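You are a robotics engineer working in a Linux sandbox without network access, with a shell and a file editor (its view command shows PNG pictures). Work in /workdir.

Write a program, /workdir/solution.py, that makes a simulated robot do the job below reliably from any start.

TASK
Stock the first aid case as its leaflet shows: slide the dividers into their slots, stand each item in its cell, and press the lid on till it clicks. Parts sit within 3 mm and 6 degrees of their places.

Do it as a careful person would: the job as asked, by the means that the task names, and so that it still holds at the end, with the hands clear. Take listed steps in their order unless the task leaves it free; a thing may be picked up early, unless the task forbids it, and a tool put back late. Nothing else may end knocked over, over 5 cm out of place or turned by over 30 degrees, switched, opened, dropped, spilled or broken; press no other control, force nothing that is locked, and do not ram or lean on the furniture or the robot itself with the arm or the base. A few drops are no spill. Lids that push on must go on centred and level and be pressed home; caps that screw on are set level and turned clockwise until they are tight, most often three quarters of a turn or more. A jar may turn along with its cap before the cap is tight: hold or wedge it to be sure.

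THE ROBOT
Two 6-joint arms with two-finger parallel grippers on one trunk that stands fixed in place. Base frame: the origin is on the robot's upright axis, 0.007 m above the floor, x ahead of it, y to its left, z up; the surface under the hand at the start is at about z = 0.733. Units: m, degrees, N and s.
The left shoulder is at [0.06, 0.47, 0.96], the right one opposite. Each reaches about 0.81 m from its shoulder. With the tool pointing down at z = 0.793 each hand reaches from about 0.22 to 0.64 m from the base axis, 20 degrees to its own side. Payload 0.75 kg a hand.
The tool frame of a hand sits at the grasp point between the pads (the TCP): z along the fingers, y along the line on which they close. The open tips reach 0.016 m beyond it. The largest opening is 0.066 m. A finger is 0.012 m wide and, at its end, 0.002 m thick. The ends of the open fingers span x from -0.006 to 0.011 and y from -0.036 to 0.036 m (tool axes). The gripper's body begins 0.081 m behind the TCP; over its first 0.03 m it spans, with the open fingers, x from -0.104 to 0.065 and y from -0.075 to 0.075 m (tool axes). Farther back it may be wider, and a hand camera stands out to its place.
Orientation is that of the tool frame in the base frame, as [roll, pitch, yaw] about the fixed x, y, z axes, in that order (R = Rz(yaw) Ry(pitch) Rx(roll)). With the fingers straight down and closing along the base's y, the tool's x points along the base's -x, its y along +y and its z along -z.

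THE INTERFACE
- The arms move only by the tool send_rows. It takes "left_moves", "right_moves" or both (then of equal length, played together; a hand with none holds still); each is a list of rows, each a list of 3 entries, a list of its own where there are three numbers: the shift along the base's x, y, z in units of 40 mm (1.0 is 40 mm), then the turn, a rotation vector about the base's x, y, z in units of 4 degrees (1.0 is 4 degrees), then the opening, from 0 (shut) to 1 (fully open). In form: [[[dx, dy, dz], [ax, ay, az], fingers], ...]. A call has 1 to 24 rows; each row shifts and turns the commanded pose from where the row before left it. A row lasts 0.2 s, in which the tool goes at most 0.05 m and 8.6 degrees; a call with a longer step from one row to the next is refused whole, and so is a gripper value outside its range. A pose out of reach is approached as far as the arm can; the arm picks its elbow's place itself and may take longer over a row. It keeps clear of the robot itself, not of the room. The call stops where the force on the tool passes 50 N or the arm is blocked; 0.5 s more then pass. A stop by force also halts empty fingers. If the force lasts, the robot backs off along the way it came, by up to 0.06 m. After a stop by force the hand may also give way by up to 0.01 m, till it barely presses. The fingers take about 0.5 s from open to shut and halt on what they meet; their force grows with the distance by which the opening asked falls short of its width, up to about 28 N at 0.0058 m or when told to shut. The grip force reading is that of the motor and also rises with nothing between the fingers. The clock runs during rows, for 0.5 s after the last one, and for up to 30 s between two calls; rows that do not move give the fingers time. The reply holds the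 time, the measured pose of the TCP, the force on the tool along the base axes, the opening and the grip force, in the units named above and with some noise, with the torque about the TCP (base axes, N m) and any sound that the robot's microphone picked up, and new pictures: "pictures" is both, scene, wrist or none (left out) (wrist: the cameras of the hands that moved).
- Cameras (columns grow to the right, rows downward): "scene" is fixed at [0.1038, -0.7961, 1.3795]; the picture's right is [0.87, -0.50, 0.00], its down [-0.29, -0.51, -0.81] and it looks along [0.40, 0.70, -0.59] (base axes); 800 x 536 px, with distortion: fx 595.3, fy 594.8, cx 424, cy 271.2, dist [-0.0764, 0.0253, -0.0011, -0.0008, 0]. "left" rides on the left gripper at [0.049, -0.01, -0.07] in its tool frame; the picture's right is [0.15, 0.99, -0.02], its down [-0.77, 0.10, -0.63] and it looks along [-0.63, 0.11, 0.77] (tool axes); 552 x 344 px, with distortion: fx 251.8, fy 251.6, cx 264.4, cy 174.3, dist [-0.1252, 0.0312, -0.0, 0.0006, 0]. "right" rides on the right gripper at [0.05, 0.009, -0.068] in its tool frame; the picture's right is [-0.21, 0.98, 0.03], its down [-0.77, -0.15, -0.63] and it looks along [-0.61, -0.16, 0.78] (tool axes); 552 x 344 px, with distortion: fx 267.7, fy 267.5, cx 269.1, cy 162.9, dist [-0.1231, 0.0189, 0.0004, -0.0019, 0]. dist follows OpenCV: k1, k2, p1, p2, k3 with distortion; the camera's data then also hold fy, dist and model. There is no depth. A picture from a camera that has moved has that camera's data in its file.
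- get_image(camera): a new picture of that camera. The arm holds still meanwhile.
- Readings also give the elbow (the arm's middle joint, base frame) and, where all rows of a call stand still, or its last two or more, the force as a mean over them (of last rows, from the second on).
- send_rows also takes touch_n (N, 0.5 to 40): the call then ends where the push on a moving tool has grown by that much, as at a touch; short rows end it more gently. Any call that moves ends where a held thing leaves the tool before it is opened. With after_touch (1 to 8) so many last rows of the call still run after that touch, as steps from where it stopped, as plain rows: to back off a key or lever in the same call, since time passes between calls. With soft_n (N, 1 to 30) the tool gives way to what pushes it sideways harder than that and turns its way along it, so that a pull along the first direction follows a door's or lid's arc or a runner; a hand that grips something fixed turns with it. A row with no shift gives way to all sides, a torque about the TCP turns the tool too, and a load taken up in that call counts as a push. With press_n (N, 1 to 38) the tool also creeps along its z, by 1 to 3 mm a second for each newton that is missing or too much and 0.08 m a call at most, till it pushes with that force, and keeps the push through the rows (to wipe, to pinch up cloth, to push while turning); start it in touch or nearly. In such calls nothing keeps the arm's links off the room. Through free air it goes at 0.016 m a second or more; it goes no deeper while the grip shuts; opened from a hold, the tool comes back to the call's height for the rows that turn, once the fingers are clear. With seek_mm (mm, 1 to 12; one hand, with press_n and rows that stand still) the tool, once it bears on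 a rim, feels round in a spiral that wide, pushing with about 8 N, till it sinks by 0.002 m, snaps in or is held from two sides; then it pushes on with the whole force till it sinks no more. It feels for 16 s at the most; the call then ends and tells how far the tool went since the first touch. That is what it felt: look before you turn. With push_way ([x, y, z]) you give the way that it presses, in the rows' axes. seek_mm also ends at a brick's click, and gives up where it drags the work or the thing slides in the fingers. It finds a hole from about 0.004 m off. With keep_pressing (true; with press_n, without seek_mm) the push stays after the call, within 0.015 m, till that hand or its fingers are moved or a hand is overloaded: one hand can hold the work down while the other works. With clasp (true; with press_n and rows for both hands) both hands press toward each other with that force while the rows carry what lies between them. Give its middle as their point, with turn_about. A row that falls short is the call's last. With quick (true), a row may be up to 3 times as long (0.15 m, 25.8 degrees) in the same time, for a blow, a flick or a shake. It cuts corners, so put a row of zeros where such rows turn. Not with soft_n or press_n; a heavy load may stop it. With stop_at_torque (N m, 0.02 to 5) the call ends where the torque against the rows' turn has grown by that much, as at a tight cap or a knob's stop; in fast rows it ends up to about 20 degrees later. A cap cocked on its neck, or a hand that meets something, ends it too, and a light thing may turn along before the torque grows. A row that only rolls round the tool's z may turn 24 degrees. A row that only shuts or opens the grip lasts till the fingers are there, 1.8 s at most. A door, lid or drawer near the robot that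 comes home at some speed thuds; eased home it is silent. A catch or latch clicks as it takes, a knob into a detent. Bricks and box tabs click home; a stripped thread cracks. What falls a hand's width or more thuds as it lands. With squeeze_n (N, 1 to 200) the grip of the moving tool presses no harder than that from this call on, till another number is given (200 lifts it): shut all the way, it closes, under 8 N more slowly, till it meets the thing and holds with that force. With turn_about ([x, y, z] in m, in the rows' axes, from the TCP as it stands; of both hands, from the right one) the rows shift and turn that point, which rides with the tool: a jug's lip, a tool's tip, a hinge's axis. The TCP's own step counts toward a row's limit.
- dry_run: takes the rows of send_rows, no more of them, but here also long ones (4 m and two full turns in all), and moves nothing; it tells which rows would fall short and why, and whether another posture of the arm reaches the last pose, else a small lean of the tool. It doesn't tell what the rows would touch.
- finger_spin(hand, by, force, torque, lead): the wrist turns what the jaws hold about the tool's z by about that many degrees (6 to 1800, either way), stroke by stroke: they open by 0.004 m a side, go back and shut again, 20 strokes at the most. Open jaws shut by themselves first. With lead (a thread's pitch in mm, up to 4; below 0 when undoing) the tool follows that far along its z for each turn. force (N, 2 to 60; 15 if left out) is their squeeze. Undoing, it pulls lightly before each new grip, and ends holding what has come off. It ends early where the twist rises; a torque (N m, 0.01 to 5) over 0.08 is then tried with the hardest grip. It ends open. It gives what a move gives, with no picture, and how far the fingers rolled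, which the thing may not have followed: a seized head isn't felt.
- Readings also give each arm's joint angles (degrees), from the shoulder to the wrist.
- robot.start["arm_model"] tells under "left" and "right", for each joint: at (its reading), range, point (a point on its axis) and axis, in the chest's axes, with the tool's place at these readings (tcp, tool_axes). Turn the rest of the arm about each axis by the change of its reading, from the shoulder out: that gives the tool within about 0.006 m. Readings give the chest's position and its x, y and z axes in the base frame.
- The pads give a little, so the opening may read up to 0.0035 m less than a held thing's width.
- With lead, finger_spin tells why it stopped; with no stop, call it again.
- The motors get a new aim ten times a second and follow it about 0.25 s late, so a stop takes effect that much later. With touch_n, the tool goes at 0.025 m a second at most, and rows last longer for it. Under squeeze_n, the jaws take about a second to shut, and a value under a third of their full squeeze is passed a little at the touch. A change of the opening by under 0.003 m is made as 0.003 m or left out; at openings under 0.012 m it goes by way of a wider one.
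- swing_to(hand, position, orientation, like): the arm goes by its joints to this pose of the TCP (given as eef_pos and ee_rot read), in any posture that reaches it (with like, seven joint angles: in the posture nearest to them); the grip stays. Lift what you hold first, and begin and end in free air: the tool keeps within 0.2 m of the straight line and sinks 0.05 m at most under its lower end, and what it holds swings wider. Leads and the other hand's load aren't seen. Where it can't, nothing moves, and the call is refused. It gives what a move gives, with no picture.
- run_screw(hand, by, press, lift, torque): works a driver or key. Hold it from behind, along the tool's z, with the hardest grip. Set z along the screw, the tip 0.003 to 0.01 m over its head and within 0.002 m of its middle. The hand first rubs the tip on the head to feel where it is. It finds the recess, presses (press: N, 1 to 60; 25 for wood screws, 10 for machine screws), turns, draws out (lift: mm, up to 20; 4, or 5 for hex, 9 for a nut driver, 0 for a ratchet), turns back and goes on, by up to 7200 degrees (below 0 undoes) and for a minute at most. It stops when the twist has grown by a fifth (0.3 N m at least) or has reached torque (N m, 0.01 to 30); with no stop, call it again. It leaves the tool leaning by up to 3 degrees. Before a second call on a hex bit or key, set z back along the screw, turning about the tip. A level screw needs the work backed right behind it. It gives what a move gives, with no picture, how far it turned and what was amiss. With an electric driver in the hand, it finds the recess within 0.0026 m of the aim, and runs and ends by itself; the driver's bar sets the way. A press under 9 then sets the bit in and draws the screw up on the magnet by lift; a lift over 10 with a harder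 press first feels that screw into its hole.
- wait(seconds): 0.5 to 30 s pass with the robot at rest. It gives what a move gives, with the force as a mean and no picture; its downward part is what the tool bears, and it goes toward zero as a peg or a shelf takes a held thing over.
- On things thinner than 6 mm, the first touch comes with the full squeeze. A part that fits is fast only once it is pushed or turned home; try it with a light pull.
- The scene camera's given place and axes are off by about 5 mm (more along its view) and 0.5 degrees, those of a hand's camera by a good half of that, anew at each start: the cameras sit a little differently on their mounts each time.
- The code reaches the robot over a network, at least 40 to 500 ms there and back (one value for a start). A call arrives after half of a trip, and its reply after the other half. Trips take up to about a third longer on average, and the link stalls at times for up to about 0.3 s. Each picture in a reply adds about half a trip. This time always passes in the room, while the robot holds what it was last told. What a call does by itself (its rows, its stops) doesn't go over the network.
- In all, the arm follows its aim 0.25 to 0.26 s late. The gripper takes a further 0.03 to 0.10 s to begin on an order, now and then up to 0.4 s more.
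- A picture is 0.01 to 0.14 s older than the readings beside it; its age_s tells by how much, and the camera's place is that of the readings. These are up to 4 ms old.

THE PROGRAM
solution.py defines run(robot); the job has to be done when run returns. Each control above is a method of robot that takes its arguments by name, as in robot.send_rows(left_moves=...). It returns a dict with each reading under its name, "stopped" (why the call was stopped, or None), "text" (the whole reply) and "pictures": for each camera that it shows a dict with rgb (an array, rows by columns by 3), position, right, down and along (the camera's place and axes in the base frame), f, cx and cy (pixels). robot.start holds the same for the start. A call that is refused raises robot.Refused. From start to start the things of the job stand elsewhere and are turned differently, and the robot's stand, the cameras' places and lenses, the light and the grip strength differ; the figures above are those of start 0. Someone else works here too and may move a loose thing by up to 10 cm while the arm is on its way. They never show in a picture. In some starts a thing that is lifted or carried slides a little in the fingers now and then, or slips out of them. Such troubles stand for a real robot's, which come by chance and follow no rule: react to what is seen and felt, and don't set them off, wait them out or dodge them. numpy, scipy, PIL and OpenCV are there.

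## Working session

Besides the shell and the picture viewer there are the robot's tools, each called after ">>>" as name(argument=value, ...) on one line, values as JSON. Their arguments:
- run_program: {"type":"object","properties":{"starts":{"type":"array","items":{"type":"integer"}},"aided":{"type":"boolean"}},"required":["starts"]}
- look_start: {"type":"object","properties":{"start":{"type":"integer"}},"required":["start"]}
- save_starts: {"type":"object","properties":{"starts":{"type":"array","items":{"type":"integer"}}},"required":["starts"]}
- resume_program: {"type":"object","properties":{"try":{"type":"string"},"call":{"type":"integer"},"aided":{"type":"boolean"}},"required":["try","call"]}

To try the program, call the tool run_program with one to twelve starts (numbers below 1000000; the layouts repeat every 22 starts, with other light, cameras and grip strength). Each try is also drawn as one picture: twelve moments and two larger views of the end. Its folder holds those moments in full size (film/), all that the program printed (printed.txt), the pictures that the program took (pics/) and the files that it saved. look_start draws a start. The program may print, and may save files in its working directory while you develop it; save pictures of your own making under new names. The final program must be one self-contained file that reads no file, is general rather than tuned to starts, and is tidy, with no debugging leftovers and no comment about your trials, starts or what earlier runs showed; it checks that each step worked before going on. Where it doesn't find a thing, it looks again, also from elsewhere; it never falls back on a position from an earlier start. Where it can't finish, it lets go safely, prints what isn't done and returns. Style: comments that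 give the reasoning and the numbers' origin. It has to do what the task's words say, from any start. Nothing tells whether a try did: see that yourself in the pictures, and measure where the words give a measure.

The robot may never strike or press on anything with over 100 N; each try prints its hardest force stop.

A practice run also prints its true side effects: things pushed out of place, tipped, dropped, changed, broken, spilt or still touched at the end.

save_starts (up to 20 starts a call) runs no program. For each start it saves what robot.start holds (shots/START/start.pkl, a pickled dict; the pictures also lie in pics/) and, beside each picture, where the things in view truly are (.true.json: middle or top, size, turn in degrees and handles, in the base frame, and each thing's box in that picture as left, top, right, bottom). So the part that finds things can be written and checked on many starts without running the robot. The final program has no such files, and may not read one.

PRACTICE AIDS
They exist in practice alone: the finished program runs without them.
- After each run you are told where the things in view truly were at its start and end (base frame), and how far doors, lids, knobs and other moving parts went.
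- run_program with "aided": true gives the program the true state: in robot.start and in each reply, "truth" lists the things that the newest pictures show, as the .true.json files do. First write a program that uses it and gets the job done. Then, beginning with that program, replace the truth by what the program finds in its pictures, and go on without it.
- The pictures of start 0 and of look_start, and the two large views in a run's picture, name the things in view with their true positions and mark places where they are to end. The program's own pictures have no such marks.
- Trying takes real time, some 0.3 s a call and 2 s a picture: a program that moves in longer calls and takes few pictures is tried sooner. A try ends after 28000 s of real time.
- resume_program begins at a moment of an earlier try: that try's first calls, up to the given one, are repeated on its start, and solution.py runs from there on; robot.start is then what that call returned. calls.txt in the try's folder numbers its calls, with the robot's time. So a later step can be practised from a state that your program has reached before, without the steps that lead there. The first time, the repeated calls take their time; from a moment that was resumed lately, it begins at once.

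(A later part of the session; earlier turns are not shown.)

```bash
cd /workdir && cat src/10_geom.py src/15_models.py
```

```text
import collections
import copy
import functools
import itertools

import cv2
import numpy as np
from scipy import linalg, ndimage, optimize
from scipy.spatial import ConvexHull
from scipy.spatial.transform import Rotation

MM = 0.001
DEG = np.pi / 180
UP = np.array([0.0, 0.0, 1.0])
OPEN = 66 * MM


# ----------------------------------------------------------------------------
# Poses (4 x 4 matrices) and solids
# ----------------------------------------------------------------------------

def pose(place=(0, 0, 0), turn=(0, 0, 0)):
    """The pose with this origin and this rotation (a rotation vector or a matrix)."""
    out = np.eye(4)
    turn = np.asarray(turn, float)
    out[:3, :3] = turn if turn.ndim == 2 else cv2.Rodrigues(turn)[0]
    out[:3, 3] = place
    return out


def upright(x, y, z, yaw=0.0):
    return pose((x, y, z), (0, 0, yaw))


def inverse(frame):
    return pose(-frame[:3, :3].T @ frame[:3, 3], frame[:3, :3].T)


def carry(frame, points):
    """Points given in a frame, in the coordinates that the frame is given in."""
    return np.asarray(points, float) @ frame[:3, :3].T + frame[:3, 3]


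def yaw_of(frame):
    return np.arctan2(frame[1, 0] - frame[0, 1], frame[0, 0] + frame[1, 1])


def tilt_of(frame):
    return np.arccos(np.clip(frame[2, 2], -1, 1))


def wrap(angle, period=2 * np.pi):
    return (angle + period / 2) % period - period / 2


def nudged(frame, step):
    """The frame shifted by step[:3] and turned about its own origin by step[3:]."""
    return pose(frame[:3, 3] + step[:3], pose(turn=step[3:])[:3, :3] @ frame[:3, :3])


def step_to(origin, goal):
    """The step for which nudged(origin, step) is the goal."""
    turn = Rotation.from_matrix(goal[:3, :3] @ origin[:3, :3].T).as_rotvec()
    return np.r_[goal[:3, 3] - origin[:3, 3], turn]


def raised(frame, by):
    return pose((0, 0, by)) @ frame


def unit(vectors):
    return vectors / np.maximum(np.linalg.norm(vectors, axis=-1, keepdims=True), 1e-12)


def spread(shift, turn):
    return np.repeat([shift, turn], 3)


class Estimate:
    """Unknown numbers and how well they are known (a Kalman filter)."""

    def __init__(self, mean, deviations):
        self.mean, self.covariance = np.array(mean, float), np.diag(np.square(deviations))

    def loosen(self, part, deviations):
        self.covariance[part, part] += np.diag(np.square(deviations))

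    def surprise(self, terms, miss, noise):
        """By how many standard deviations a measurement misses what was expected."""
        return np.sqrt(miss @ np.linalg.solve(terms @ self.covariance @ terms.T + noise, miss))

    def update(self, terms, miss, noise):
        gain = np.linalg.solve(terms @ self.covariance @ terms.T + noise, terms @ self.covariance).T
        self.mean += gain @ miss
        kept = np.eye(len(self.mean)) - gain @ terms
        self.covariance = kept @ self.covariance @ kept.T + gain @ noise @ gain.T


class Solid:
    """A convex piece of one colour: the hull of the corners (given in mm)."""

    def __init__(self, colour, corners):
        self.colour = colour
        self.corners = np.asarray(corners, float) * MM
        self.middle = (self.corners.min(0) + self.corners.max(0)) / 2
        self.radius = np.linalg.norm(self.corners - self.middle, axis=1).max()
        hull = ConvexHull(self.corners)
        self.planes = np.unique(hull.equations.round(7), axis=0)
        ends, faces = [], []
        for i, (triangle, neighbours) in enumerate(zip(hull.simplices, hull.neighbors)):
            for k, j in enumerate(neighbours):
                if i < j and hull.equations[i, :3] @ hull.equations[j, :3] < 0.9999:
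                    ends.append(self.corners[np.delete(triangle, k)])
                    faces.append(hull.equations[[i, j]])
        self.edge_ends, self.edge_faces = np.array(ends), np.array(faces)

    def depth(self, eye, rays):
        """How far each unit ray goes till it meets the solid (inf where it misses)."""
        out = np.full(len(rays), np.inf)
        to_middle = self.middle - eye
        near = np.flatnonzero(to_middle @ to_middle - (rays @ to_middle) ** 2 < self.radius ** 2)
        if len(near):
            slope = rays[near] @ self.planes[:, :3].T + 1e-12
            reach = -(self.planes[:, :3] @ eye + self.planes[:, 3]) / slope
            enter = np.where(slope < 0, reach, 0).max(1)
            leave = np.where(slope > 0, reach, np.inf).min(1)
            out[near] = np.where(enter < leave, enter, np.inf)
        return out

    def distance(self, points):
        """A lower bound of each point's distance from the solid; below zero inside it."""
        return (points @ self.planes[:, :3].T + self.planes[:, 3]).max(1)


@functools.lru_cache(maxsize=None)
def skin_of(solids, spacing):
    """Points on the solids' surfaces, about so far apart."""
    points = [solid.corners for solid in solids]
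    for solid in solids:
        for triangle in solid.corners[ConvexHull(solid.corners).simplices]:
            steps = int(3 * np.ptp(triangle, axis=0).max() / spacing) + 1
            a, b = np.triu_indices(steps + 1)
            points.append(np.c_[a, b - a, steps - b] @ triangle / steps)
    points = np.concatenate(points)
    return points[np.unique(np.round(points / spacing), axis=0, return_index=True)[1]]


def block(colour, xs, ys, zs):
    return Solid(colour, list(itertools.product(xs, ys, zs)))


def drum(colour, *rings):
    """A round solid about z through the rings (diameter, height)."""
    angles = np.arange(32) * np.pi / 16
    return Solid(colour, [(d / 2 * np.cos(a), d / 2 * np.sin(a), z) for d, z in rings for a in angles])


def span(size):
    return -size / 2, size / 2


class Thing:
    """Solids that move as one, and where they are believed to be."""

    def __init__(self, name, solids, frame=None):
        self.name, self.solids, self.frame = name, tuple(solids), frame
        self.corners = np.concatenate([solid.corners for solid in solids])
        self.edge_ends = np.concatenate([solid.edge_ends for solid in solids])
        self.edge_faces = np.concatenate([solid.edge_faces for solid in solids])
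        self.size = np.ptp(self.corners, axis=0)
        self.colour = solids[0].colour
        self.sign = self        # the shape by which it is spotted from above

    def at(self, frame):
        twin = copy.copy(self)
        twin.frame = frame
        return twin

    @property
    def place(self):
        return self.frame[:3, 3]

    @property
    def middle(self):
        return carry(self.frame, self.corners.min(0) + self.size / 2)

    @property
    def inner_points(self):
        """Points spread through the parts that have the thing's main colour."""
        points = self.corners.min(0) + self.size * np.random.default_rng(0).random((1500, 3))
        inside = [solid.distance(points) < 0 for solid in self.solids if solid.colour == self.colour]
        return carry(self.frame, points[np.any(inside, 0)])

    def outline(self, eye):
        """The ends of the edges that can show from the eye: silhouettes and creases."""
        normals = self.edge_faces[..., :3]
        facing = normals @ carry(inverse(self.frame), eye) + self.edge_faces[..., 3] > 0
        sharp = np.sum(normals[:, 0] * normals[:, 1], 1) < 0.6
        return carry(self.frame, self.edge_ends[(facing[:, 0] != facing[:, 1]) | (facing[:, 0] & sharp)])

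    def distance(self, points):
        local = carry(inverse(self.frame), points)
        return np.min([solid.distance(local) for solid in self.solids], axis=0)


def cast(things, eye, rays):
    """How far each ray goes till it meets one of the things, and the colour there ('' for none)."""
    depths, colours = np.full(len(rays), np.inf), np.full(len(rays), '', 'U8')
    for thing in things:
        local_eye, local_rays = carry(inverse(thing.frame), eye), rays @ thing.frame[:3, :3]
        for solid in thing.solids:
            depth = solid.depth(local_eye, local_rays)
            nearer = depth < depths
            depths[nearer], colours[nearer] = depth[nearer], solid.colour
    return depths, colours


# ----------------------------------------------------------------------------
# The hand and the kit. Sizes are in mm, as measured on them with the hands' cameras.
# Each part's origin is in the middle of its foot.
# ----------------------------------------------------------------------------

DOWN = np.diag([-1.0, 1.0, -1.0])       # fingers down, the hand's camera toward the robot
TIP = np.array([3.5, 0, 16]) * MM       # the middle of the fingers' ends, in the tool's frame
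# The gripper's rail, motor and spare bracket, each with some 4 mm added for safety.
HAND = (block('hidden', span(76), span(158), (-115, -77)), block('hidden', span(68), span(76), (-230, -115)),
        block('hidden', (-108, -34), span(52), (-144, -86)))
CAMERA = (block('hidden', span(28), span(26), (-24, 2)),)      # in its own frame


def hand_pose(place, heading, lean=0.0, sideways=0.0):
    """The tool pointing down, its tip swung by `lean` toward `heading`; it closes across that."""
    turn = pose(turn=(0, 0, heading)) @ pose(turn=(sideways, 0, 0)) @ pose(turn=(0, -lean, 0))
    return pose(place, turn[:3, :3] @ DOWN)


@functools.lru_cache(maxsize=None)
def make_fingers(gap):
    """In the tool's frame. The fingers are wedges, and only their tips close on each other."""
    wedge = [(x, y, 16) for x in (-1.3, 8.4) for y in (0, 2.2)]
    wedge += [(x, y, -40) for x in (-21.1, 19.9) for y in (5.4, 25.8)]
    root = [(x, y, -40) for x in (-21.1, 21) for y in (5.4, 26)]
    root += [(x, y, z) for x in (-27, 29) for y in (6, 29) for z in (-47, -81)]
    return Thing('fingers', [Solid(colour, [(x, side * (gap / 2 + y), z) for x, y, z in corners])
                             for side in (-1, 1) for colour, corners in (('finger', wedge), ('hidden', root))])


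class Part(Thing):
    """A thing to be handled, with all poses of the tool (`grips`, in its frame) that can hold it.

    A hold is the place that the fingers' ends pass by `depth`, the hand's heading (degrees), the width there, and
    how much less it is liked than the best. The hand may lean in each, also `sideways`.
    `turns` are the rotations that leave the part looking the same. The fingers close on it with
    `squeeze` newtons at most, and no farther than to `shut`.
    """

    def __init__(self, name, solids, holds, sideways=(0,), depth=0, turns=2, squeeze=200, shut=0):
        super().__init__(name, solids)
        self.turns = np.array([upright(0, 0, 0, 2 * np.pi * k / turns) for k in range(turns)])
        self.squeeze, self.shut = squeeze, shut * MM
        ways = np.array([(*place, *rest, lean, side) for place, *rest in holds
                         for lean in range(-140, 141, 5) for side in sideways])
        self.grips = np.array([hand_pose(way[:3] * MM, *way[[3, 6, 7]] * DEG) for way in ways])
        self.grips = self.grips @ pose(depth * MM * UP - TIP)
        self.widths, self.drawbacks = ways[:, 4] * MM, ways[:, 5]
        self.plain = (ways[:, 5] == 0) & np.isin(ways[:, 6], (0, 15, 25, 35, 40, 45, 50)) & (ways[:, 7] % 10 == 0)


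PITCH, UNITS = 25, 10           # each row of the case is ten units long, with slots between them
ROW = 35.1                      # from the spine's middle to a row's
FLOOR, RIM = 6, 36              # heights in the case
FAR, NEAR = 1, -1               # the rows; the near one lies along the wall with the label


def make_case():
    """x runs to the right and y away from the label; grey ribs with chamfers form the slots."""
    length, width = 249.6, 128.2    # inside
    solids = [block('white', span(length), span(width), (2.6, FLOOR))]
    holds = [((side * 128.3, y, 21), 90, 7, 1.5) for side in (-1, 1) for y in (-45, -25, 25)]       # end walls
    for k in range(UNITS):
        left, right = (k - UNITS / 2) * PITCH + np.array([1.85, PITCH - 1.85])
        profile = [(x, z) for x in (left, right) for z in (FLOOR, RIM - 3)]
        profile += [(left + 1.6, RIM), (right - 1.6, RIM)]
        for ys in (span(20), (width / 2 - 4.4, width / 2), (-width / 2, 4.4 - width / 2)):
            solids.append(Solid('rib', [(x, y, z) for y in ys for x, z in profile]))
        if k:
            solids.append(block('white', (left - 5.3, left + 1.6), span(12.2), (FLOOR, RIM)))
        holds.append((((left + right) / 2, 0, 18), 0, 20, abs(k - 4.5) / 4))                    # spine
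    for side in (-1, 1):
        for out, zs in ((np.array([0, 2.5]), (2.6, RIM)), (np.array([2.5, 7]), (26.6, 27.2))):  # wall, flange
            solids.append(block('white', span(length + 2 * out[1]), side * (width / 2 + out), zs))
            solids.append(block('white', side * (length / 2 + out), span(width + 2 * out[0]), zs))
    return Part('case', solids, holds)


def carton(name, colour, length, height):
    """Held above the case's rim and its own middle, and gently; a thin one also by its faces."""
    holds = [((0, 0, 37), 0, 43.6, 0), ((0, 0, height - 12), 0, 43.6, 0.4)]
    holds += [((0, 0, 49), 90, length, 0.6)] * (length < 20)
    return Part(name, [block(colour, span(length), span(43.6), (0, height))], holds, (-15, -7, 0, 7, 15), squeeze=10)


def round_item(name, colour, width, band, top, *cap, shut=0):
    """The label has a white `band` between these heights; `top` gives the body's upper rings."""
    solids = [drum(colour, (width, band[1]), *top), drum('label', (width, band[0]), (width, band[1])),
              drum(colour, (width - 8 * bool(cap), 0), (width - 3 * bool(cap), band[0])), *cap]
    return Part(name, solids, [((0, 0, 37), 0, width, 0), ((0, 0, 43), 0, width, 0.4)], turns=24, squeeze=14, shut=shut)


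def make_tray(xs, ys):
    return Thing('tray', [block('white', xs, ys, (6, 8))])


CASE = make_case()
DIVIDER = Part('divider', [block('orange', span(2.9), span(57), (0, 28.6)),
                           block('orange', span(2.9), span(25.4), (28.6, 43.7))],
               [((0, 0, 30), 90, 2.9, 0), ((0, 0, 36), 90, 2.9, 0.4)])
ITEMS = [
    carton('exam glove box', 'purple', 65.6, 62),
    carton('gauze pad box', 'green', 65.6, 58),
    carton('bandage strip box', 'red', 16.7, 66),
    carton('alcohol wipe box', 'yellow', 16.7, 60),
    round_item('burn gel jar', 'pink', 42.3, (6, 14), [(42.3, 40), (41, 42)], drum('pink', (41.8, 42), (41.8, 55.7))),
    round_item('cotton ball jar', 'grey', 42.3, (6, 14), [(42.3, 41), (41, 43)], drum('grey', (41.8, 43), (41.8, 55.7))),
    round_item('elastic bandage', 'beige', 41.6, (20.3, 34.8), [(41.6, 55)], shut=27),     # it is soft
    round_item('cold spray can', 'teal', 40, (6.5, 16.8), [(40, 49), (37, 53)], drum('teal', (38, 53), (38, 72.2))),
    round_item('eye wash bottle', 'blue', 39.6, (5.5, 15.6), [(39.6, 45.6), (33.6, 50.2)],
               drum('blue', (25.6, 50.2), (25.6, 67.9))),
    round_item('iodine bottle', 'brown', 38.6, (6.1, 16.3), [(38.6, 46.8), (34, 52.6)],
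               drum('black', (23.7, 52.6), (23.7, 69.9))),
]
LID = Part('lid', [block('green', span(99), span(15), (75.5, 85))]
           + [block('green', (side * 38.7, side * 49.5), span(15), (58.3, 75.5)) for side in (-1, 1)]
           + [block('clear', span(262.4), span(140), (0, 58.3))], [((0, 0, 80), 0, 15, 0)], range(-30, 31, 10), 12)
LID.sign = Thing('lid', LID.solids[:3])
TRAYS = {'left': make_tray(span(284), span(254)), 'right': make_tray(span(290), span(318))}     # roughly

SHEET = pose(turn=(60 * DEG, 0, 0))     # the leaflet leans back; y runs up the sheet
PANEL = SHEET @ pose((134.5 * MM, 64.3 * MM, 0))     # its drawing of the stocked case from above
PANEL_SCALE = 0.464
LEAFLET = Thing('leaflet', [Solid(colour, carry(SHEET, list(itertools.product(*sides)))) for colour, *sides in (
    ('white', span(421.4), (0, 301), (-1, 0)), ('rib', (73.3, 195.8), (31.4, 97.2), (0, 0.1)))])
LEAFLET.sign = Thing('leaflet', [block('white', span(421), (0, 24), (0, 6))])
# Till they have been seen, things may stand anywhere round the case, and the leaflet behind it.
UNSEEN = Thing('unseen', [block('hidden', span(1400), span(700), (0, 95)),
                          Solid('hidden', [(x, y, z) for x in span(560) for y, z in ((100, 0), (250, 270), (400, 0))])])
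# The items' colours in print, over the mean red, green and blue of the whole drawing.
INKS = {'purple': (1.14, 0.99, 1.31), 'green': (0.92, 1.20, 0.96), 'red': (1.26, 0.76, 0.69),
        'yellow': (1.33, 1.25, 0.70), 'pink': (1.36, 1.05, 1.21), 'grey': (0.99, 1.00, 1.04),
        'beige': (0.94, 0.88, 0.78), 'teal': (0.61, 1.09, 1.14), 'blue': (0.62, 0.82, 1.14),
        'brown': (0.77, 0.70, 0.67)}
```

```bash
cd /workdir && cat src/20_vision.py
```

```text
# ----------------------------------------------------------------------------
# Seeing: known shapes are matched to the pictures' edges; colour only tells them apart
# ----------------------------------------------------------------------------

# Hue and its leeway (degrees), least and most saturation, with the case's white as neutral.
COLOURS = {
    'white': (0, 180, 0.0, 0.16), 'rib': (0, 180, 0.0, 0.3), 'finger': (0, 180, 0.0, 1.0),
    'clear': (0, 180, 0.0, 0.35), 'label': (0, 180, 0.0, 0.3),
    'grey': (0, 180, 0.0, 0.09), 'black': (0, 180, 0.0, 0.25), 'orange': (26, 10, 0.48, 1.0),
    'red': (3, 10, 0.42, 1.0), 'pink': (328, 22, 0.17, 0.55), 'brown': (16, 12, 0.3, 0.8),
    'beige': (36, 12, 0.18, 0.42), 'yellow': (52, 12, 0.3, 1.0), 'green': (127, 14, 0.25, 1.0),
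    'teal': (180, 14, 0.33, 1.0), 'blue': (216, 11, 0.33, 1.0), 'purple': (276, 13, 0.22, 1.0),
}
DARKNESS = {'finger': 2, 'rib': 1}      # darker than the background, and than white
GRID = 1.5 * MM                         # of the maps seen from above


def sample(image, pixels, method=cv2.INTER_LINEAR):
    """The image's values at a two-dimensional array of pixel positions."""
    return cv2.remap(image, pixels.astype(np.float32), None, method, borderMode=cv2.BORDER_REPLICATE)


def likeness(rgb, colour):
    """How well each pixel goes with the colour, from 0 to 1."""
    hue, saturation, _ = cv2.split(cv2.cvtColor(np.maximum(rgb, 0) + np.float32(6), cv2.COLOR_RGB2HSV))
    middle, leeway, least, most = COLOURS[colour]
    off_hue = np.maximum(np.abs(wrap(hue - middle, 360)) - leeway, 0) / 10
    off_saturation = np.maximum(np.maximum(least - saturation, saturation - most), 0) / 0.08
    return np.exp(-off_hue ** 2 - off_saturation ** 2)


class View:
    """A picture from a hand's camera, and where that hand was."""

    def __init__(self, arm, picture):
        self.arm, self.angles, self.gap = arm, arm.angles, arm.gap
        self.raw = np.asarray(picture['rgb'])
        self.focal = np.array([picture['f'], picture['fy']])
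        self.centre = np.array([picture['cx'], picture['cy']])
        self.distortion = np.array(picture['dist'], float)
        self.refresh()

    def refresh(self, tool=None):
        """Takes up what is known by now of the arm and its camera."""
        self.rgb = (self.raw / self.arm.white).astype(np.float32)
        self.tool = self.arm.true_pose(self.angles) if tool is None else tool
        self.frame = self.tool @ self.arm.mount
        self.eye = self.frame[:3, 3]
        self.fingers = make_fingers(round(self.gap / MM)).at(self.tool)

    def project(self, points):
        local = carry(inverse(self.frame), points)
        x, y = np.moveaxis(local[..., :2] / np.maximum(local[..., 2:], 1e-4), -1, 0)
        k1, k2, p1, p2, k3 = self.distortion
        r2 = np.minimum(x * x + y * y, 3.0)     # the lens model holds only a little beyond the corners
        gain = 1 + r2 * (k1 + r2 * (k2 + r2 * k3)) + 2 * (p1 * np.clip(y, -2, 2) + p2 * np.clip(x, -2, 2))
        return np.stack([x * gain + p2 * r2, y * gain + p1 * r2], -1) * self.focal + self.centre

    def rays(self, pixels):
        flat = cv2.undistortPointsIter(((pixels - self.centre) / self.focal).reshape(-1, 1, 2), np.eye(3),
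                                       self.distortion, None, None, (3, 20, 1e-7))[:, 0]
        return unit(np.c_[flat, np.ones(len(flat))]) @ self.frame[:3, :3].T

    def holds(self, pixels, border=3):
        return np.all((pixels > border) & (pixels < np.array(self.raw.shape[1::-1]) - 1 - border), -1)

    def open_sight(self):
        """At a quarter of the picture's size: 1 where the fingers aren't in the way."""
        pixels = np.stack(np.meshgrid(*[np.arange(0.0, size, 4) for size in self.raw.shape[1::-1]]), -1)
        clear = np.isinf(cast([self.fingers], self.eye, self.rays(pixels))[0])
        return cv2.erode(clear.reshape(pixels.shape[:2]).astype(np.float32), np.ones((3, 3)))

    def rectified(self, points):
        """The picture drawn on a grid of points, and where it really shows them."""
        pixels = self.project(points)
        return sample(self.rgb, pixels), sample(self.open_sight, pixels / 4) * self.holds(pixels)


class Outline:
    """Points on the edges of a thing that show in a view, some pixels apart."""

    def __init__(self, view, thing, others):
        self.view, self.count = view, 0
        ends = thing.outline(view.eye)
        lengths = np.linalg.norm(np.cross(*unit(ends - view.eye).swapaxes(0, 1)), axis=1) * view.focal[0]
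        points, along = spaced(ends, lengths, np.clip(lengths.sum() / 300, 2, 6))
        pixels = view.project(points)
        inside = view.holds(pixels)
        if not inside.any():
            return
        points, along, pixels = points[inside], along[inside], pixels[inside]
        slopes = (view.project(points[:, None] + 1e-5 * np.eye(3)) - pixels[:, None]) / 1e-5
        normals = unit(np.einsum('nk,nkj->nj', along, slopes))[:, ::-1] * [1, -1]
        across = pixels + np.array([-1.5, -0.1, 0.1, 1.5])[:, None, None] * normals
        hiders = [] if thing.name == 'fingers' else [view.fingers, *others]
        depths, colours = (a.reshape(4, -1) for a in cast([thing], view.eye, view.rays(across)))
        hidden = cast(hiders, view.eye, view.rays(pixels + (across[::3] - pixels) * 2))[0].reshape(2, -1)
        distances = np.linalg.norm(points - view.eye, axis=1)
        # An edge shows where the colour changes or the surface bends, unless another lies too near.
        bent = np.abs(depths[0] + depths[3] - 2 * distances) > 0.5 * distances / view.focal[0]
        keep = (depths[1:3].max(0) > distances - MM) & (depths[1:3].min(0) > distances - 3 * MM)
        keep &= (hidden.min(0) > distances) & (colours[0] == colours[1]) & (colours[2] == colours[3])
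        keep &= (bent | (colours[0] != colours[3])) & np.all(colours != 'hidden', 0) & np.any(colours != '', 0)
        keep &= (colours[0] != colours[3]) | ~np.isin(colours[0], list(DARKNESS))
        self.count, self.pixels, self.normals = keep.sum(), pixels[keep], normals[keep]
        self.colours, self.points = colours[::3, keep], points[keep]
        shifts = np.einsum('nkj,nj->nk', slopes[keep], self.normals)
        self.terms = np.c_[shifts, np.cross(self.points - thing.place, shifts)]     # pixels per step

    def search(self, reach):
        """How far along each normal the picture shows such an edge, and whether it does at all."""
        offsets = np.arange(-reach - 1.5, reach + 1.6, 0.5)
        strips = sample(self.view.rgb, self.pixels[:, None] + offsets[:, None] * self.normals[:, None],
                        cv2.INTER_CUBIC)
        change = ndimage.gaussian_filter1d(strips, 1.2, axis=1, order=1, mode='nearest')[:, 3:-3]
        contrast = np.linalg.norm(change, axis=2)
        fitting = np.ones_like(contrast)
        for before, after in set(zip(*self.colours)):
            rows = (self.colours[0] == before) & (self.colours[1] == after)
            for colour, other, part in ((before, after, slice(0, -6)), (after, before, slice(6, None))):
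                like = likeness(strips[rows, part], colour or other)
                fitting[rows] *= 0.25 + (like if colour else 1 - like)
            fitting[rows] *= change[rows].sum(2) * (DARKNESS.get(before, 0) - DARKNESS.get(after, 0)) >= 0
        low, peak, high = contrast[:, :-2], contrast[:, 1:-1], contrast[:, 2:]
        offsets = offsets[4:-4] + 0.25 * (low - high) / np.minimum(low - 2 * peak + high, -1e-6)
        merit = np.where((peak >= high) & (peak > low) & (peak > 3),
                         np.sqrt(peak) * fitting[:, 1:-1] * np.exp(-np.minimum((offsets / reach) ** 2, 4) / 2), 0)
        found = merit.max(1) > 0
        return np.where(found, offsets[np.arange(self.count), merit.argmax(1)], 0), found


def spaced(ends, lengths, spacing):
    """Evenly spaced points on line segments, and the segments' directions there."""
    totals = np.cumsum(lengths)
    marks = np.arange(spacing / 2, totals[-1], spacing)
    edge = np.searchsorted(totals, marks)
    along = ends[edge, 1] - ends[edge, 0]
    return ends[edge, 0] + along * ((totals[edge] - marks) / lengths[edge])[:, None], unit(along)


ON_TABLE = np.diag([10 * MM, 10 * MM, 1.5 * MM, 0, 0, 10 * DEG])
ANYHOW = np.diag(spread(20 * MM, 5 * DEG))


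class Fit:
    """A thing moved till its edges lie on those in the views.

    The columns of `freedom` are the steps by which its pose may be off. `support` is the share of
    its outline that the pictures confirm, `covariance` how well that fixes its pose.
    """

    def __init__(self, thing, views, others=(), freedom=ON_TABLE, reaches=(5, 3, 2), amounts=(0,) * 6):
        self.views, self.others, self.thing = views, others, thing.at(nudged(thing.frame, freedom @ amounts))
        self.guess = thing.frame  #DEV
        self.support, self.count, self.covariance = 0.0, 0, freedom @ freedom.T
        for reach in reaches:
            outlines = [outline for view in views if (outline := Outline(view, self.thing, others)).count]
            if not outlines:
                self.support, self.count = 0.0, 0
                return
            terms = np.concatenate([outline.terms for outline in outlines]) @ freedom
            offsets, found = map(np.concatenate, zip(*(outline.search(reach) for outline in outlines)))
            offsets = offsets + terms @ amounts
            # Neighbours err alike, so a view counts as 40 points at most, good to half a pixel.
            worth = found * min(1, 40 * len(outlines) / len(found)) / 0.5 ** 2
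            for scale in np.array([0.6, 0.4, 0.3, 0.2, 0.2]) * reach:
                weights = worth / (1 + ((offsets - terms @ amounts) / scale) ** 2)
                normal = terms.T @ (terms * weights[:, None]) + np.eye(len(amounts))
                amounts = np.linalg.solve(normal, terms.T @ (weights * offsets))
            self.thing.frame = nudged(thing.frame, freedom @ amounts)
            self.count, self.covariance = len(found), freedom @ np.linalg.solve(normal, freedom.T)
            self.support = np.sum(found * np.exp(-((offsets - terms @ amounts) / 1.2) ** 2)) / (len(found) + 5)

    def colouring(self):
        """How well the pixels that the thing covers go with its colours."""
        total, count = 0.0, 1e-9
        for view in self.views:
            for colour, rgb in covered(view, self.thing, self.others).items():
                total, count = total + likeness(rgb[None], colour).sum(), count + len(rgb)
        return total / count

    @property
    def quality(self):
        return self.support * self.colouring


def covered(view, thing, others=()):
    """For each of the thing's colours, samples of the picture where that colour should show."""
    corners = np.clip(view.project(carry(thing.frame, thing.corners)), 0, np.array(view.raw.shape[1::-1]) - 1)
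    pixels = np.stack(np.meshgrid(*np.linspace(corners.min(0), corners.max(0), 36).T), -1)
    rays = view.rays(pixels)
    depths, colours = cast([thing], view.eye, rays)
    shown = (depths < cast([view.fingers, *others], view.eye, rays)[0]) & (colours != 'hidden')
    rgb = sample(view.rgb, pixels).reshape(-1, 3)
    return {colour: rgb[shown & (colours == colour)] for colour in set(colours[shown])}


class Scan:
    """Looks for shapes in a square of the table, in the views redrawn as from above.

    A thing's top edges fall on each other in all views when these are drawn at the edges' height.
    """

    def __init__(self, views, middle, half_width):
        self.views, self.levels = views, {}
        steps = np.arange(-half_width, half_width, GRID)
        self.places = np.stack(np.meshgrid(middle[0] + steps, middle[1] + steps, indexing='ij'), -1)

    def level(self, height):
        """Each view at that height with its share in each cell, and the edges' mean orientation."""
        key = round(height / (2 * MM))
        if key not in self.levels:
            points = np.dstack([self.places, np.full(self.places.shape[:2], key * 2 * MM)])
            images, shown = zip(*(view.rectified(points) for view in self.views))
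            shares = (np.array(shown) / (np.sum(shown, 0) + 0.4)).astype(np.float32)
            edges = 0
            for image, share in zip(images, shares):
                smooth = cv2.GaussianBlur(np.log(image + 25), (0, 0), 0.7)
                slope = cv2.Sobel(smooth, -1, 0, 1) + 1j * cv2.Sobel(smooth, -1, 1, 0)
                edges = edges + share * (slope ** 2).sum(2) / ((np.abs(slope) ** 2).sum(2) + 0.1)
            self.levels[key] = images, shares, cv2.GaussianBlur(np.dstack([edges.real, edges.imag]), (0, 0), 0.8)
        return self.levels[key]

    @staticmethod
    def summed(image, offsets, weights):
        """For each cell, the weighted sum of the image at these offsets (complex) from it."""
        cells = np.round(np.array([offsets.real, offsets.imag]) / GRID).astype(int)
        half = np.abs(cells).max(1, keepdims=True)
        kernel = np.zeros(2 * half[:, 0] + 1, np.float32)
        np.add.at(kernel, tuple(cells + half), weights)
        return cv2.filter2D(image, -1, kernel, borderType=cv2.BORDER_CONSTANT)

    def candidates(self, thing, yaws, count):
        """The likeliest poses of the thing, which is given at its height over the base's origin."""
        eye, sign = 1000 * UP, thing.sign.at(thing.frame)
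        ends = sign.outline(eye)
        rim, along = spaced(ends, np.linalg.norm(np.diff(ends[..., :2], axis=1)[:, 0], axis=1), GRID)
        beside = rim + np.array([-0.5, 0.5])[:, None, None] * MM * unit(np.cross(along, UP))
        depths, colours = (a.reshape(2, -1) for a in cast([sign], eye, unit(beside.reshape(-1, 3) - eye)))
        tops = np.maximum(eye[2] - depths, 0)
        shows = (colours[0] != colours[1]) | (np.abs(tops[0] - tops[1]) > 4 * MM)
        shows &= np.abs(tops.max(0) - rim[:, 2]) < MM
        rim, normals = rim[shows], unit(along[shows, :2]) @ [1j, -1]
        layers = [(rim[part, :2] @ [1, 1j], normals[part] ** 2 / len(rim), self.level(rim[part, 2].mean())[2])
                  for part in by_height(rim, 8 * MM)]
        body = sign.inner_points
        fills = []
        for part in by_height(body, 12 * MM):
            images, shares, _ = self.level(body[part, 2].mean())
            like = sum(share * likeness(image, thing.colour) for image, share in zip(images, shares))
            fills.append((body[part, :2] @ [1, 1j], like))
        scores = []
        for turn in np.exp(1j * np.asarray(yaws)):
            edges = sum(self.summed(image[..., 0], points * turn, (weights * turn ** 2).real)
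                        + self.summed(image[..., 1], points * turn, (weights * turn ** 2).imag)
                        for points, weights, image in layers)
            colour = sum(self.summed(like, points * turn, 1 / len(body)) for points, like in fills)
            scores.append(edges * (0.05 + colour))
        best, which = np.max(scores, 0), np.argmax(scores, 0)
        peaks = np.argwhere((best == ndimage.maximum_filter(best, 11)) & (best > 0))
        peaks = sorted(map(tuple, peaks), key=lambda cell: -best[cell])[:count]
        self.scores = [best[cell] for cell in peaks]  #DEV
        return [thing.at(upright(*self.places[cell], 0, yaws[which[cell]]) @ thing.frame) for cell in peaks]


def by_height(points, step):
    """Masks that sort the points into layers from the top down; scant layers are left out."""
    layers = ((points[:, 2].max() - points[:, 2]) // step).astype(int)
    return [layers == k for k in np.flatnonzero(np.bincount(layers) > 0.1 * len(points))]
```

```bash
cd /workdir && cat src/30_arm.py
```

```text
# ----------------------------------------------------------------------------
# The arms
# ----------------------------------------------------------------------------

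# The ranges in the robot's arm model less 3 to 10 degrees, for the joints' unknown zeros and for
# the lead against friction; the elbow is never straight, nor is the wrist.
JOINT_LIMITS = np.array([[-120, 120], [-60, 78], [22, 160], [-150, 150], [10, 120], [-166, 166]]) * DEG
SOFTNESS = np.array([0.15, 0.2, 0.17, 0.3, 0.3, 0]) * DEG     # by how much a joint gives for each N m


class Chain:
    """An arm's six joints, with all angles zero when it points straight up."""

    def __init__(self, start, side):
        model = start['arm_model'][side]
        shoulder, elbow, wrist = np.array(model['point'])[[1, 3, 5]]
        self.lengths = np.linalg.norm(np.diff([shoulder, elbow, wrist, model['tcp']], axis=0), axis=1)
        self.shoulder = shoulder + start['chest position']

    def forward(self, angles):
        """The tool's pose at these joint angles, and its Jacobian."""
        upper, fore, hand = self.lengths
        tool, points, axes = pose(self.shoulder), [], []
        for angle, axis, length in zip(angles, (2, 1, 1, 2, 1, 2), (0, upper, fore, 0, hand, 0)):
            points.append(tool[:3, 3])
            axes.append(tool[:3, axis])
            tool = tool @ pose(turn=np.eye(3)[axis] * angle) @ pose((0, 0, length))
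        return tool, np.c_[np.cross(axes, tool[:3, 3] - points), axes].T

    def wrist(self, tools):
        """The wrist's centre, from the shoulder."""
        return tools[..., :3, 3] - self.lengths[2] * tools[..., :3, 2] - self.shoulder

    def angles(self, tools):
        """The joint angles, elbow up, for one pose of the tool or many."""
        upper, fore, _ = self.lengths
        x, y, z = np.moveaxis(self.wrist(tools), -1, 0)
        bend = np.arccos(np.clip((x * x + y * y + z * z - upper ** 2 - fore ** 2) / (2 * upper * fore), -1, 1))
        swing = np.arctan2(y, x)
        lift = np.arctan2(np.hypot(x, y), z) - np.arctan2(fore * np.sin(bend), upper + fore * np.cos(bend))
        forearm = Rotation.from_euler('ZY', np.stack([swing, lift + bend], -1).reshape(-1, 2))
        rest = forearm.inv().as_matrix().reshape(tools[..., :3, :3].shape) @ tools[..., :3, :3]
        return np.stack([swing, lift, bend, np.arctan2(rest[..., 1, 2], rest[..., 0, 2]),
                         np.arccos(np.clip(rest[..., 2, 2], -1, 1)),
                         np.arctan2(rest[..., 2, 1], -rest[..., 2, 0])], -1)

    def slack(self, tools):
        """The angle that the most strained joint has to spare; below zero out of reach."""
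        angles = self.angles(tools)
        return np.minimum(angles - JOINT_LIMITS[:, 0], JOINT_LIMITS[:, 1] - angles).min(-1)

    def within_reach(self, tool):
        """The pose drawn level toward the shoulder as far as the arm's length asks."""
        wrist = self.wrist(tool)
        reach = np.sqrt((self.lengths[:2].sum() * np.cos(JOINT_LIMITS[2, 0] / 2)) ** 2 - wrist[2] ** 2)
        return pose(wrist * [1, 1, 0] * min(0, reach / np.hypot(*wrist[:2]) - 1)) @ tool

    def line(self, origin, goal, pace):
        """Poses that take the tool along a straight line, eased at both ends.

        It turns as the joints would take it, so that none of them runs into its stop.
        """
        first, last = self.angles(origin), self.angles(goal)
        way = goal[:3, 3] - origin[:3, 3]
        steps = int(np.ceil(max(1, np.linalg.norm(way) / pace, np.abs(last - first).max() / (8 * DEG),
                                np.linalg.norm(step_to(origin, goal)[3:]) / (200 * DEG * pace))))
        shares = np.cumsum([0.5] + [1] * (steps - 1) + [0.5]) / steps
        return [self.within_reach(pose(origin[:3, 3] + share * way,
                                       self.forward(first + share * (last - first))[0][:3, :3]))
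                for share in shares[:-1]] + [goal]


class Drive:
    """Sends an arm along poses, leading each joint by what friction and weight hold it back.

    That lag is learned from every free move, as the sum of: the offset between the robot's
    commanded pose and the one kept here (6), a dead band in each joint (6), a dead band that
    grows with the joint's load (6), and a sag that does so (6).
    """

    def __init__(self, robot, side):
        self.robot, self.side, self.chain = robot, side, Chain(robot.start, side)
        self.heard = ''
        self.read(robot.start)
        self.command, self.opening, self.way = self.reading, OPEN, np.zeros(6)
        self.lag = Estimate(
            np.r_[0, 0, -4 * MM, DEG * np.array([0, .7, 0, .12, .35, .22, .12, .1, .15,
                                                 0, .6, .4, 0, 0, 0, 0, 1.8, 1.6, 0, 0, 0])],
            np.r_[[3 * MM] * 3, DEG * np.repeat([.5, .08, .3, .4], [3, 6, 6, 6])])

    def read(self, reply):
        turn = Rotation.from_euler('xyz', reply[f'{self.side}_ee_rot'], degrees=True)
        self.reply, self.gap = reply, reply[f'{self.side}_finger_gap']
        self.reading = pose(reply[f'{self.side}_eef_pos'], turn.as_matrix())
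        self.angles = self.chain.angles(self.reading)
        self.force = np.array(reply[f'{self.side}_force'])
        self.heard += str(reply.get('heard') or '')

    def lag_terms(self, angles):
        tool, jacobian = self.chain.forward(angles)
        lever = jacobian.T @ np.r_[UP, np.cross(-0.15 * tool[:3, 2], UP)]    # of the hand's weight
        offset = np.linalg.solve(jacobian, linalg.block_diag(np.eye(3), tool[:3, :3]))
        return np.c_[offset, np.diag(self.way), np.diag(self.way * np.abs(lever)), np.diag(lever)]

    def play(self, path, free=True, stride=0.048, **options):
        """Runs through these joint angles, by `stride` a row at most. False if it doesn't get through.

        A move that isn't `free` may meet something, so nothing is learned from it.
        """
        before = angles = self.angles
        steps = []
        for wanted in np.clip(np.reshape(path, (-1, 6)), *JOINT_LIMITS.T):
            self.way = np.clip(self.way + (wanted - angles) / (0.03 * DEG), -1, 1)
            angles = wanted
            command = self.chain.forward(wanted + self.lag_terms(wanted) @ self.lag.mean)[0]
            step, self.command = step_to(self.command, command), command
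            parts = 1 + int(max(np.linalg.norm(step[:3]) / stride, np.linalg.norm(step[3:]) / (8.3 * DEG)))
            steps += [step / parts] * parts
        # A last row at rest lets the arm arrive before the picture is taken.
        rows = [[(step[:3] / 0.04).tolist(), (step[3:] / (4 * DEG)).tolist(), self.opening / OPEN]
                for step in steps + [np.zeros(6)]]
        pictures = options.pop('pictures', 'none')
        while rows:
            batch, rows, began = rows[:24], rows[24:], self.reply['t']
            self.read(self.robot.send_rows(**{f'{self.side}_moves': batch}, **options,
                                           pictures='none' if rows else pictures))
            # A row that is out of reach ends the call without a word.
            left = self.command[:3, 3] - 0.04 * np.sum([row[0] for row in rows], 0) - self.reading[:3, 3]
            short = self.reply['t'] - began < 0.2 * len(batch) or free and np.linalg.norm(left - self.lag.mean[:3]) > 0.05
            if self.reply['stopped'] or short:
                note('SHORT', left / MM, self.angles / DEG)  #DEV
                self.rebase()
                return False
        if free:
            self.learn(moved=((self.angles - before) * self.way > 0.06 * DEG)
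                       | (np.abs(self.angles - before) > 3 * DEG))
        return True

    def learn(self, moved):
        """Each call ends some 0.6 mm and 0.2 degrees off; a joint that stuck tells little."""
        terms = self.lag_terms(self.angles)
        noise = terms[:, :6] @ np.diag(spread(0.6 * MM, 0.2 * DEG) ** 2) @ terms[:, :6].T
        noise += np.diag(np.where(moved, 0.1, [.15, .8, .4, .2, .2, .2]) * DEG) ** 2
        miss = self.chain.angles(self.command) - self.angles - terms @ self.lag.mean
        self.lag.loosen(slice(0, 6), spread(0.1 * MM, 0.02 * DEG))
        if self.lag.surprise(terms, miss, noise) > 9: note('LAG %.0f' % self.lag.surprise(terms, miss, noise), miss / DEG, self.angles / DEG)  #DEV
        if self.lag.surprise(terms, miss, noise) > 12:      # not friction: the commanded pose has jumped
            self.lag.loosen(slice(0, 6), spread(3 * MM, 0.7 * DEG))
        else:
            self.lag.update(terms, miss, noise)

    def rebase(self):
        """After a stop the robot's commanded pose is the measured one."""
        self.command = self.reading
        self.lag.loosen(slice(0, 6), spread(5 * MM, 1 * DEG))


class Arm(Drive):
    """An arm in true poses: its joints' zeros and its camera's mount are found from the pictures."""

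    def __init__(self, robot, side):
        super().__init__(robot, side)
        self.sign = 1 if side == 'left' else -1
        self.zeros, self.white, self.mount = np.zeros(6), np.ones(3), None
        self.home = hand_pose((0.30, self.sign * 0.48, 1.05), 0, -22 * DEG)     # high and aside
        self.held = None                                                        # in the tool's frame
        if robot.start['t'] > .5: return  #DEV
        self.view()

    def true_pose(self, angles):
        return self.chain.forward(angles + self.zeros)[0]

    @property
    def tool(self):
        return self.true_pose(self.angles)

    def move(self, *goals, pace=0.035, **options):
        """Goes through the poses in straight lines, by `pace` a row. False if the robot stopped it."""
        legs = [self.chain.line(*ends, pace) for ends in zip((self.tool, *goals), goals)]
        return self.follow([tool for leg in legs for tool in leg], **options)

    def follow(self, tools, **options):
        return self.play(self.chain.angles(np.array(tools)) - self.zeros, **options)

    def miss(self, goal):
        """How far the fingers' ends are from where the pose has them: across, and upward."""
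        x, y, z = carry(self.tool, TIP) - carry(goal, TIP)
        return np.array([np.hypot(x, y), z])

    def feel(self, *goals, pace=0.008):
        """A move that may meet something; the soft arm then stays behind, and the answer is False."""
        moved = self.move(*goals, pace=pace, free=False)
        note('      feel', mmdeg(step_to(goals[-1], self.tool)))  #DEV
        return moved and np.all(self.miss(goals[-1]) < 6 * MM)

    def settle(self, goal, across, upward=3 * MM):
        """Where the arm has stopped too far off it takes new run-ups, since friction holds the joints."""
        for _ in range(4):
            if np.all(np.abs(self.miss(goal)) < (across, upward)):
                break
            self.move(raised(goal, 8 * MM), goal, pace=0.008)
            note('      settle', mmdeg(step_to(goal, self.tool)))  #DEV

    def press(self, forces, until):
        """Pushes straight down with each of these forces in turn, till the condition holds."""
        angles = self.angles.copy()
        for force in forces:
            angles += SOFTNESS * (self.chain.forward(self.angles)[1][:3].T @ (self.force - force * UP))
            if until() or not self.play(angles, free=False, stride=4 * MM):
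                break
            note('   press', force, self.force, self.tool[:3, 3] / MM)  #DEV
        self.relax()

    def relax(self):
        """Takes off the push, so that the arm doesn't spring on when it lets go."""
        self.way = np.zeros(6)
        self.play(self.angles, free=False, stride=0.01)

    def grip(self, opening, **options):
        self.opening = opening
        return self.play([], free=False, **options)

    def skin(self, gap):
        """Points on the hand with its fingers so far apart, and on what it holds."""
        wedge, root = make_fingers(0).solids[2:]
        finger = np.r_[skin_of((wedge,), 3 * MM), skin_of((root,), 7 * MM)] + [0, gap / 2, 0]
        points = [finger, finger * [1, -1, 1], skin_of(HAND, 12 * MM), carry(self.mount, skin_of(CAMERA, 6 * MM))]
        if self.held:
            points.append(carry(self.held.frame, skin_of(self.held.solids, 10 * MM)))
        return np.concatenate(points)

    def view(self):
        """The picture that came with the last reply."""
        picture = self.reply['pictures'][self.side]
        if self.mount is None:
            axes = Rotation.from_matrix(np.transpose([picture[axis] for axis in ('right', 'down', 'along')]))
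            self.mount = inverse(self.reading) @ pose(picture['position'], axes.as_matrix())
        self.last_view = View(self, picture)
        return self.last_view

    def find_mount(self, views):
        """Corrects the camera's given place, some mm off, by where it sees the open fingers."""
        for view in views:
            view.refresh(tool=np.eye(4))
        guesses = [views[0].fingers.at(pose((x * MM, 0, z * MM))) for x in (-2, 2) for z in (-3, 3)]
        freedom = np.diag(spread(5 * MM, 0.2 * DEG))
        fit = max((Fit(guess, views, (), freedom, (24, 24, 12, 6, 3, 2)) for guess in guesses),
                  key=lambda fit: fit.support)
        if fit.support > 0.7:
            self.mount = inverse(fit.thing.frame) @ self.mount
        for view in views:
            view.refresh()
        return fit.support > 0.7
```

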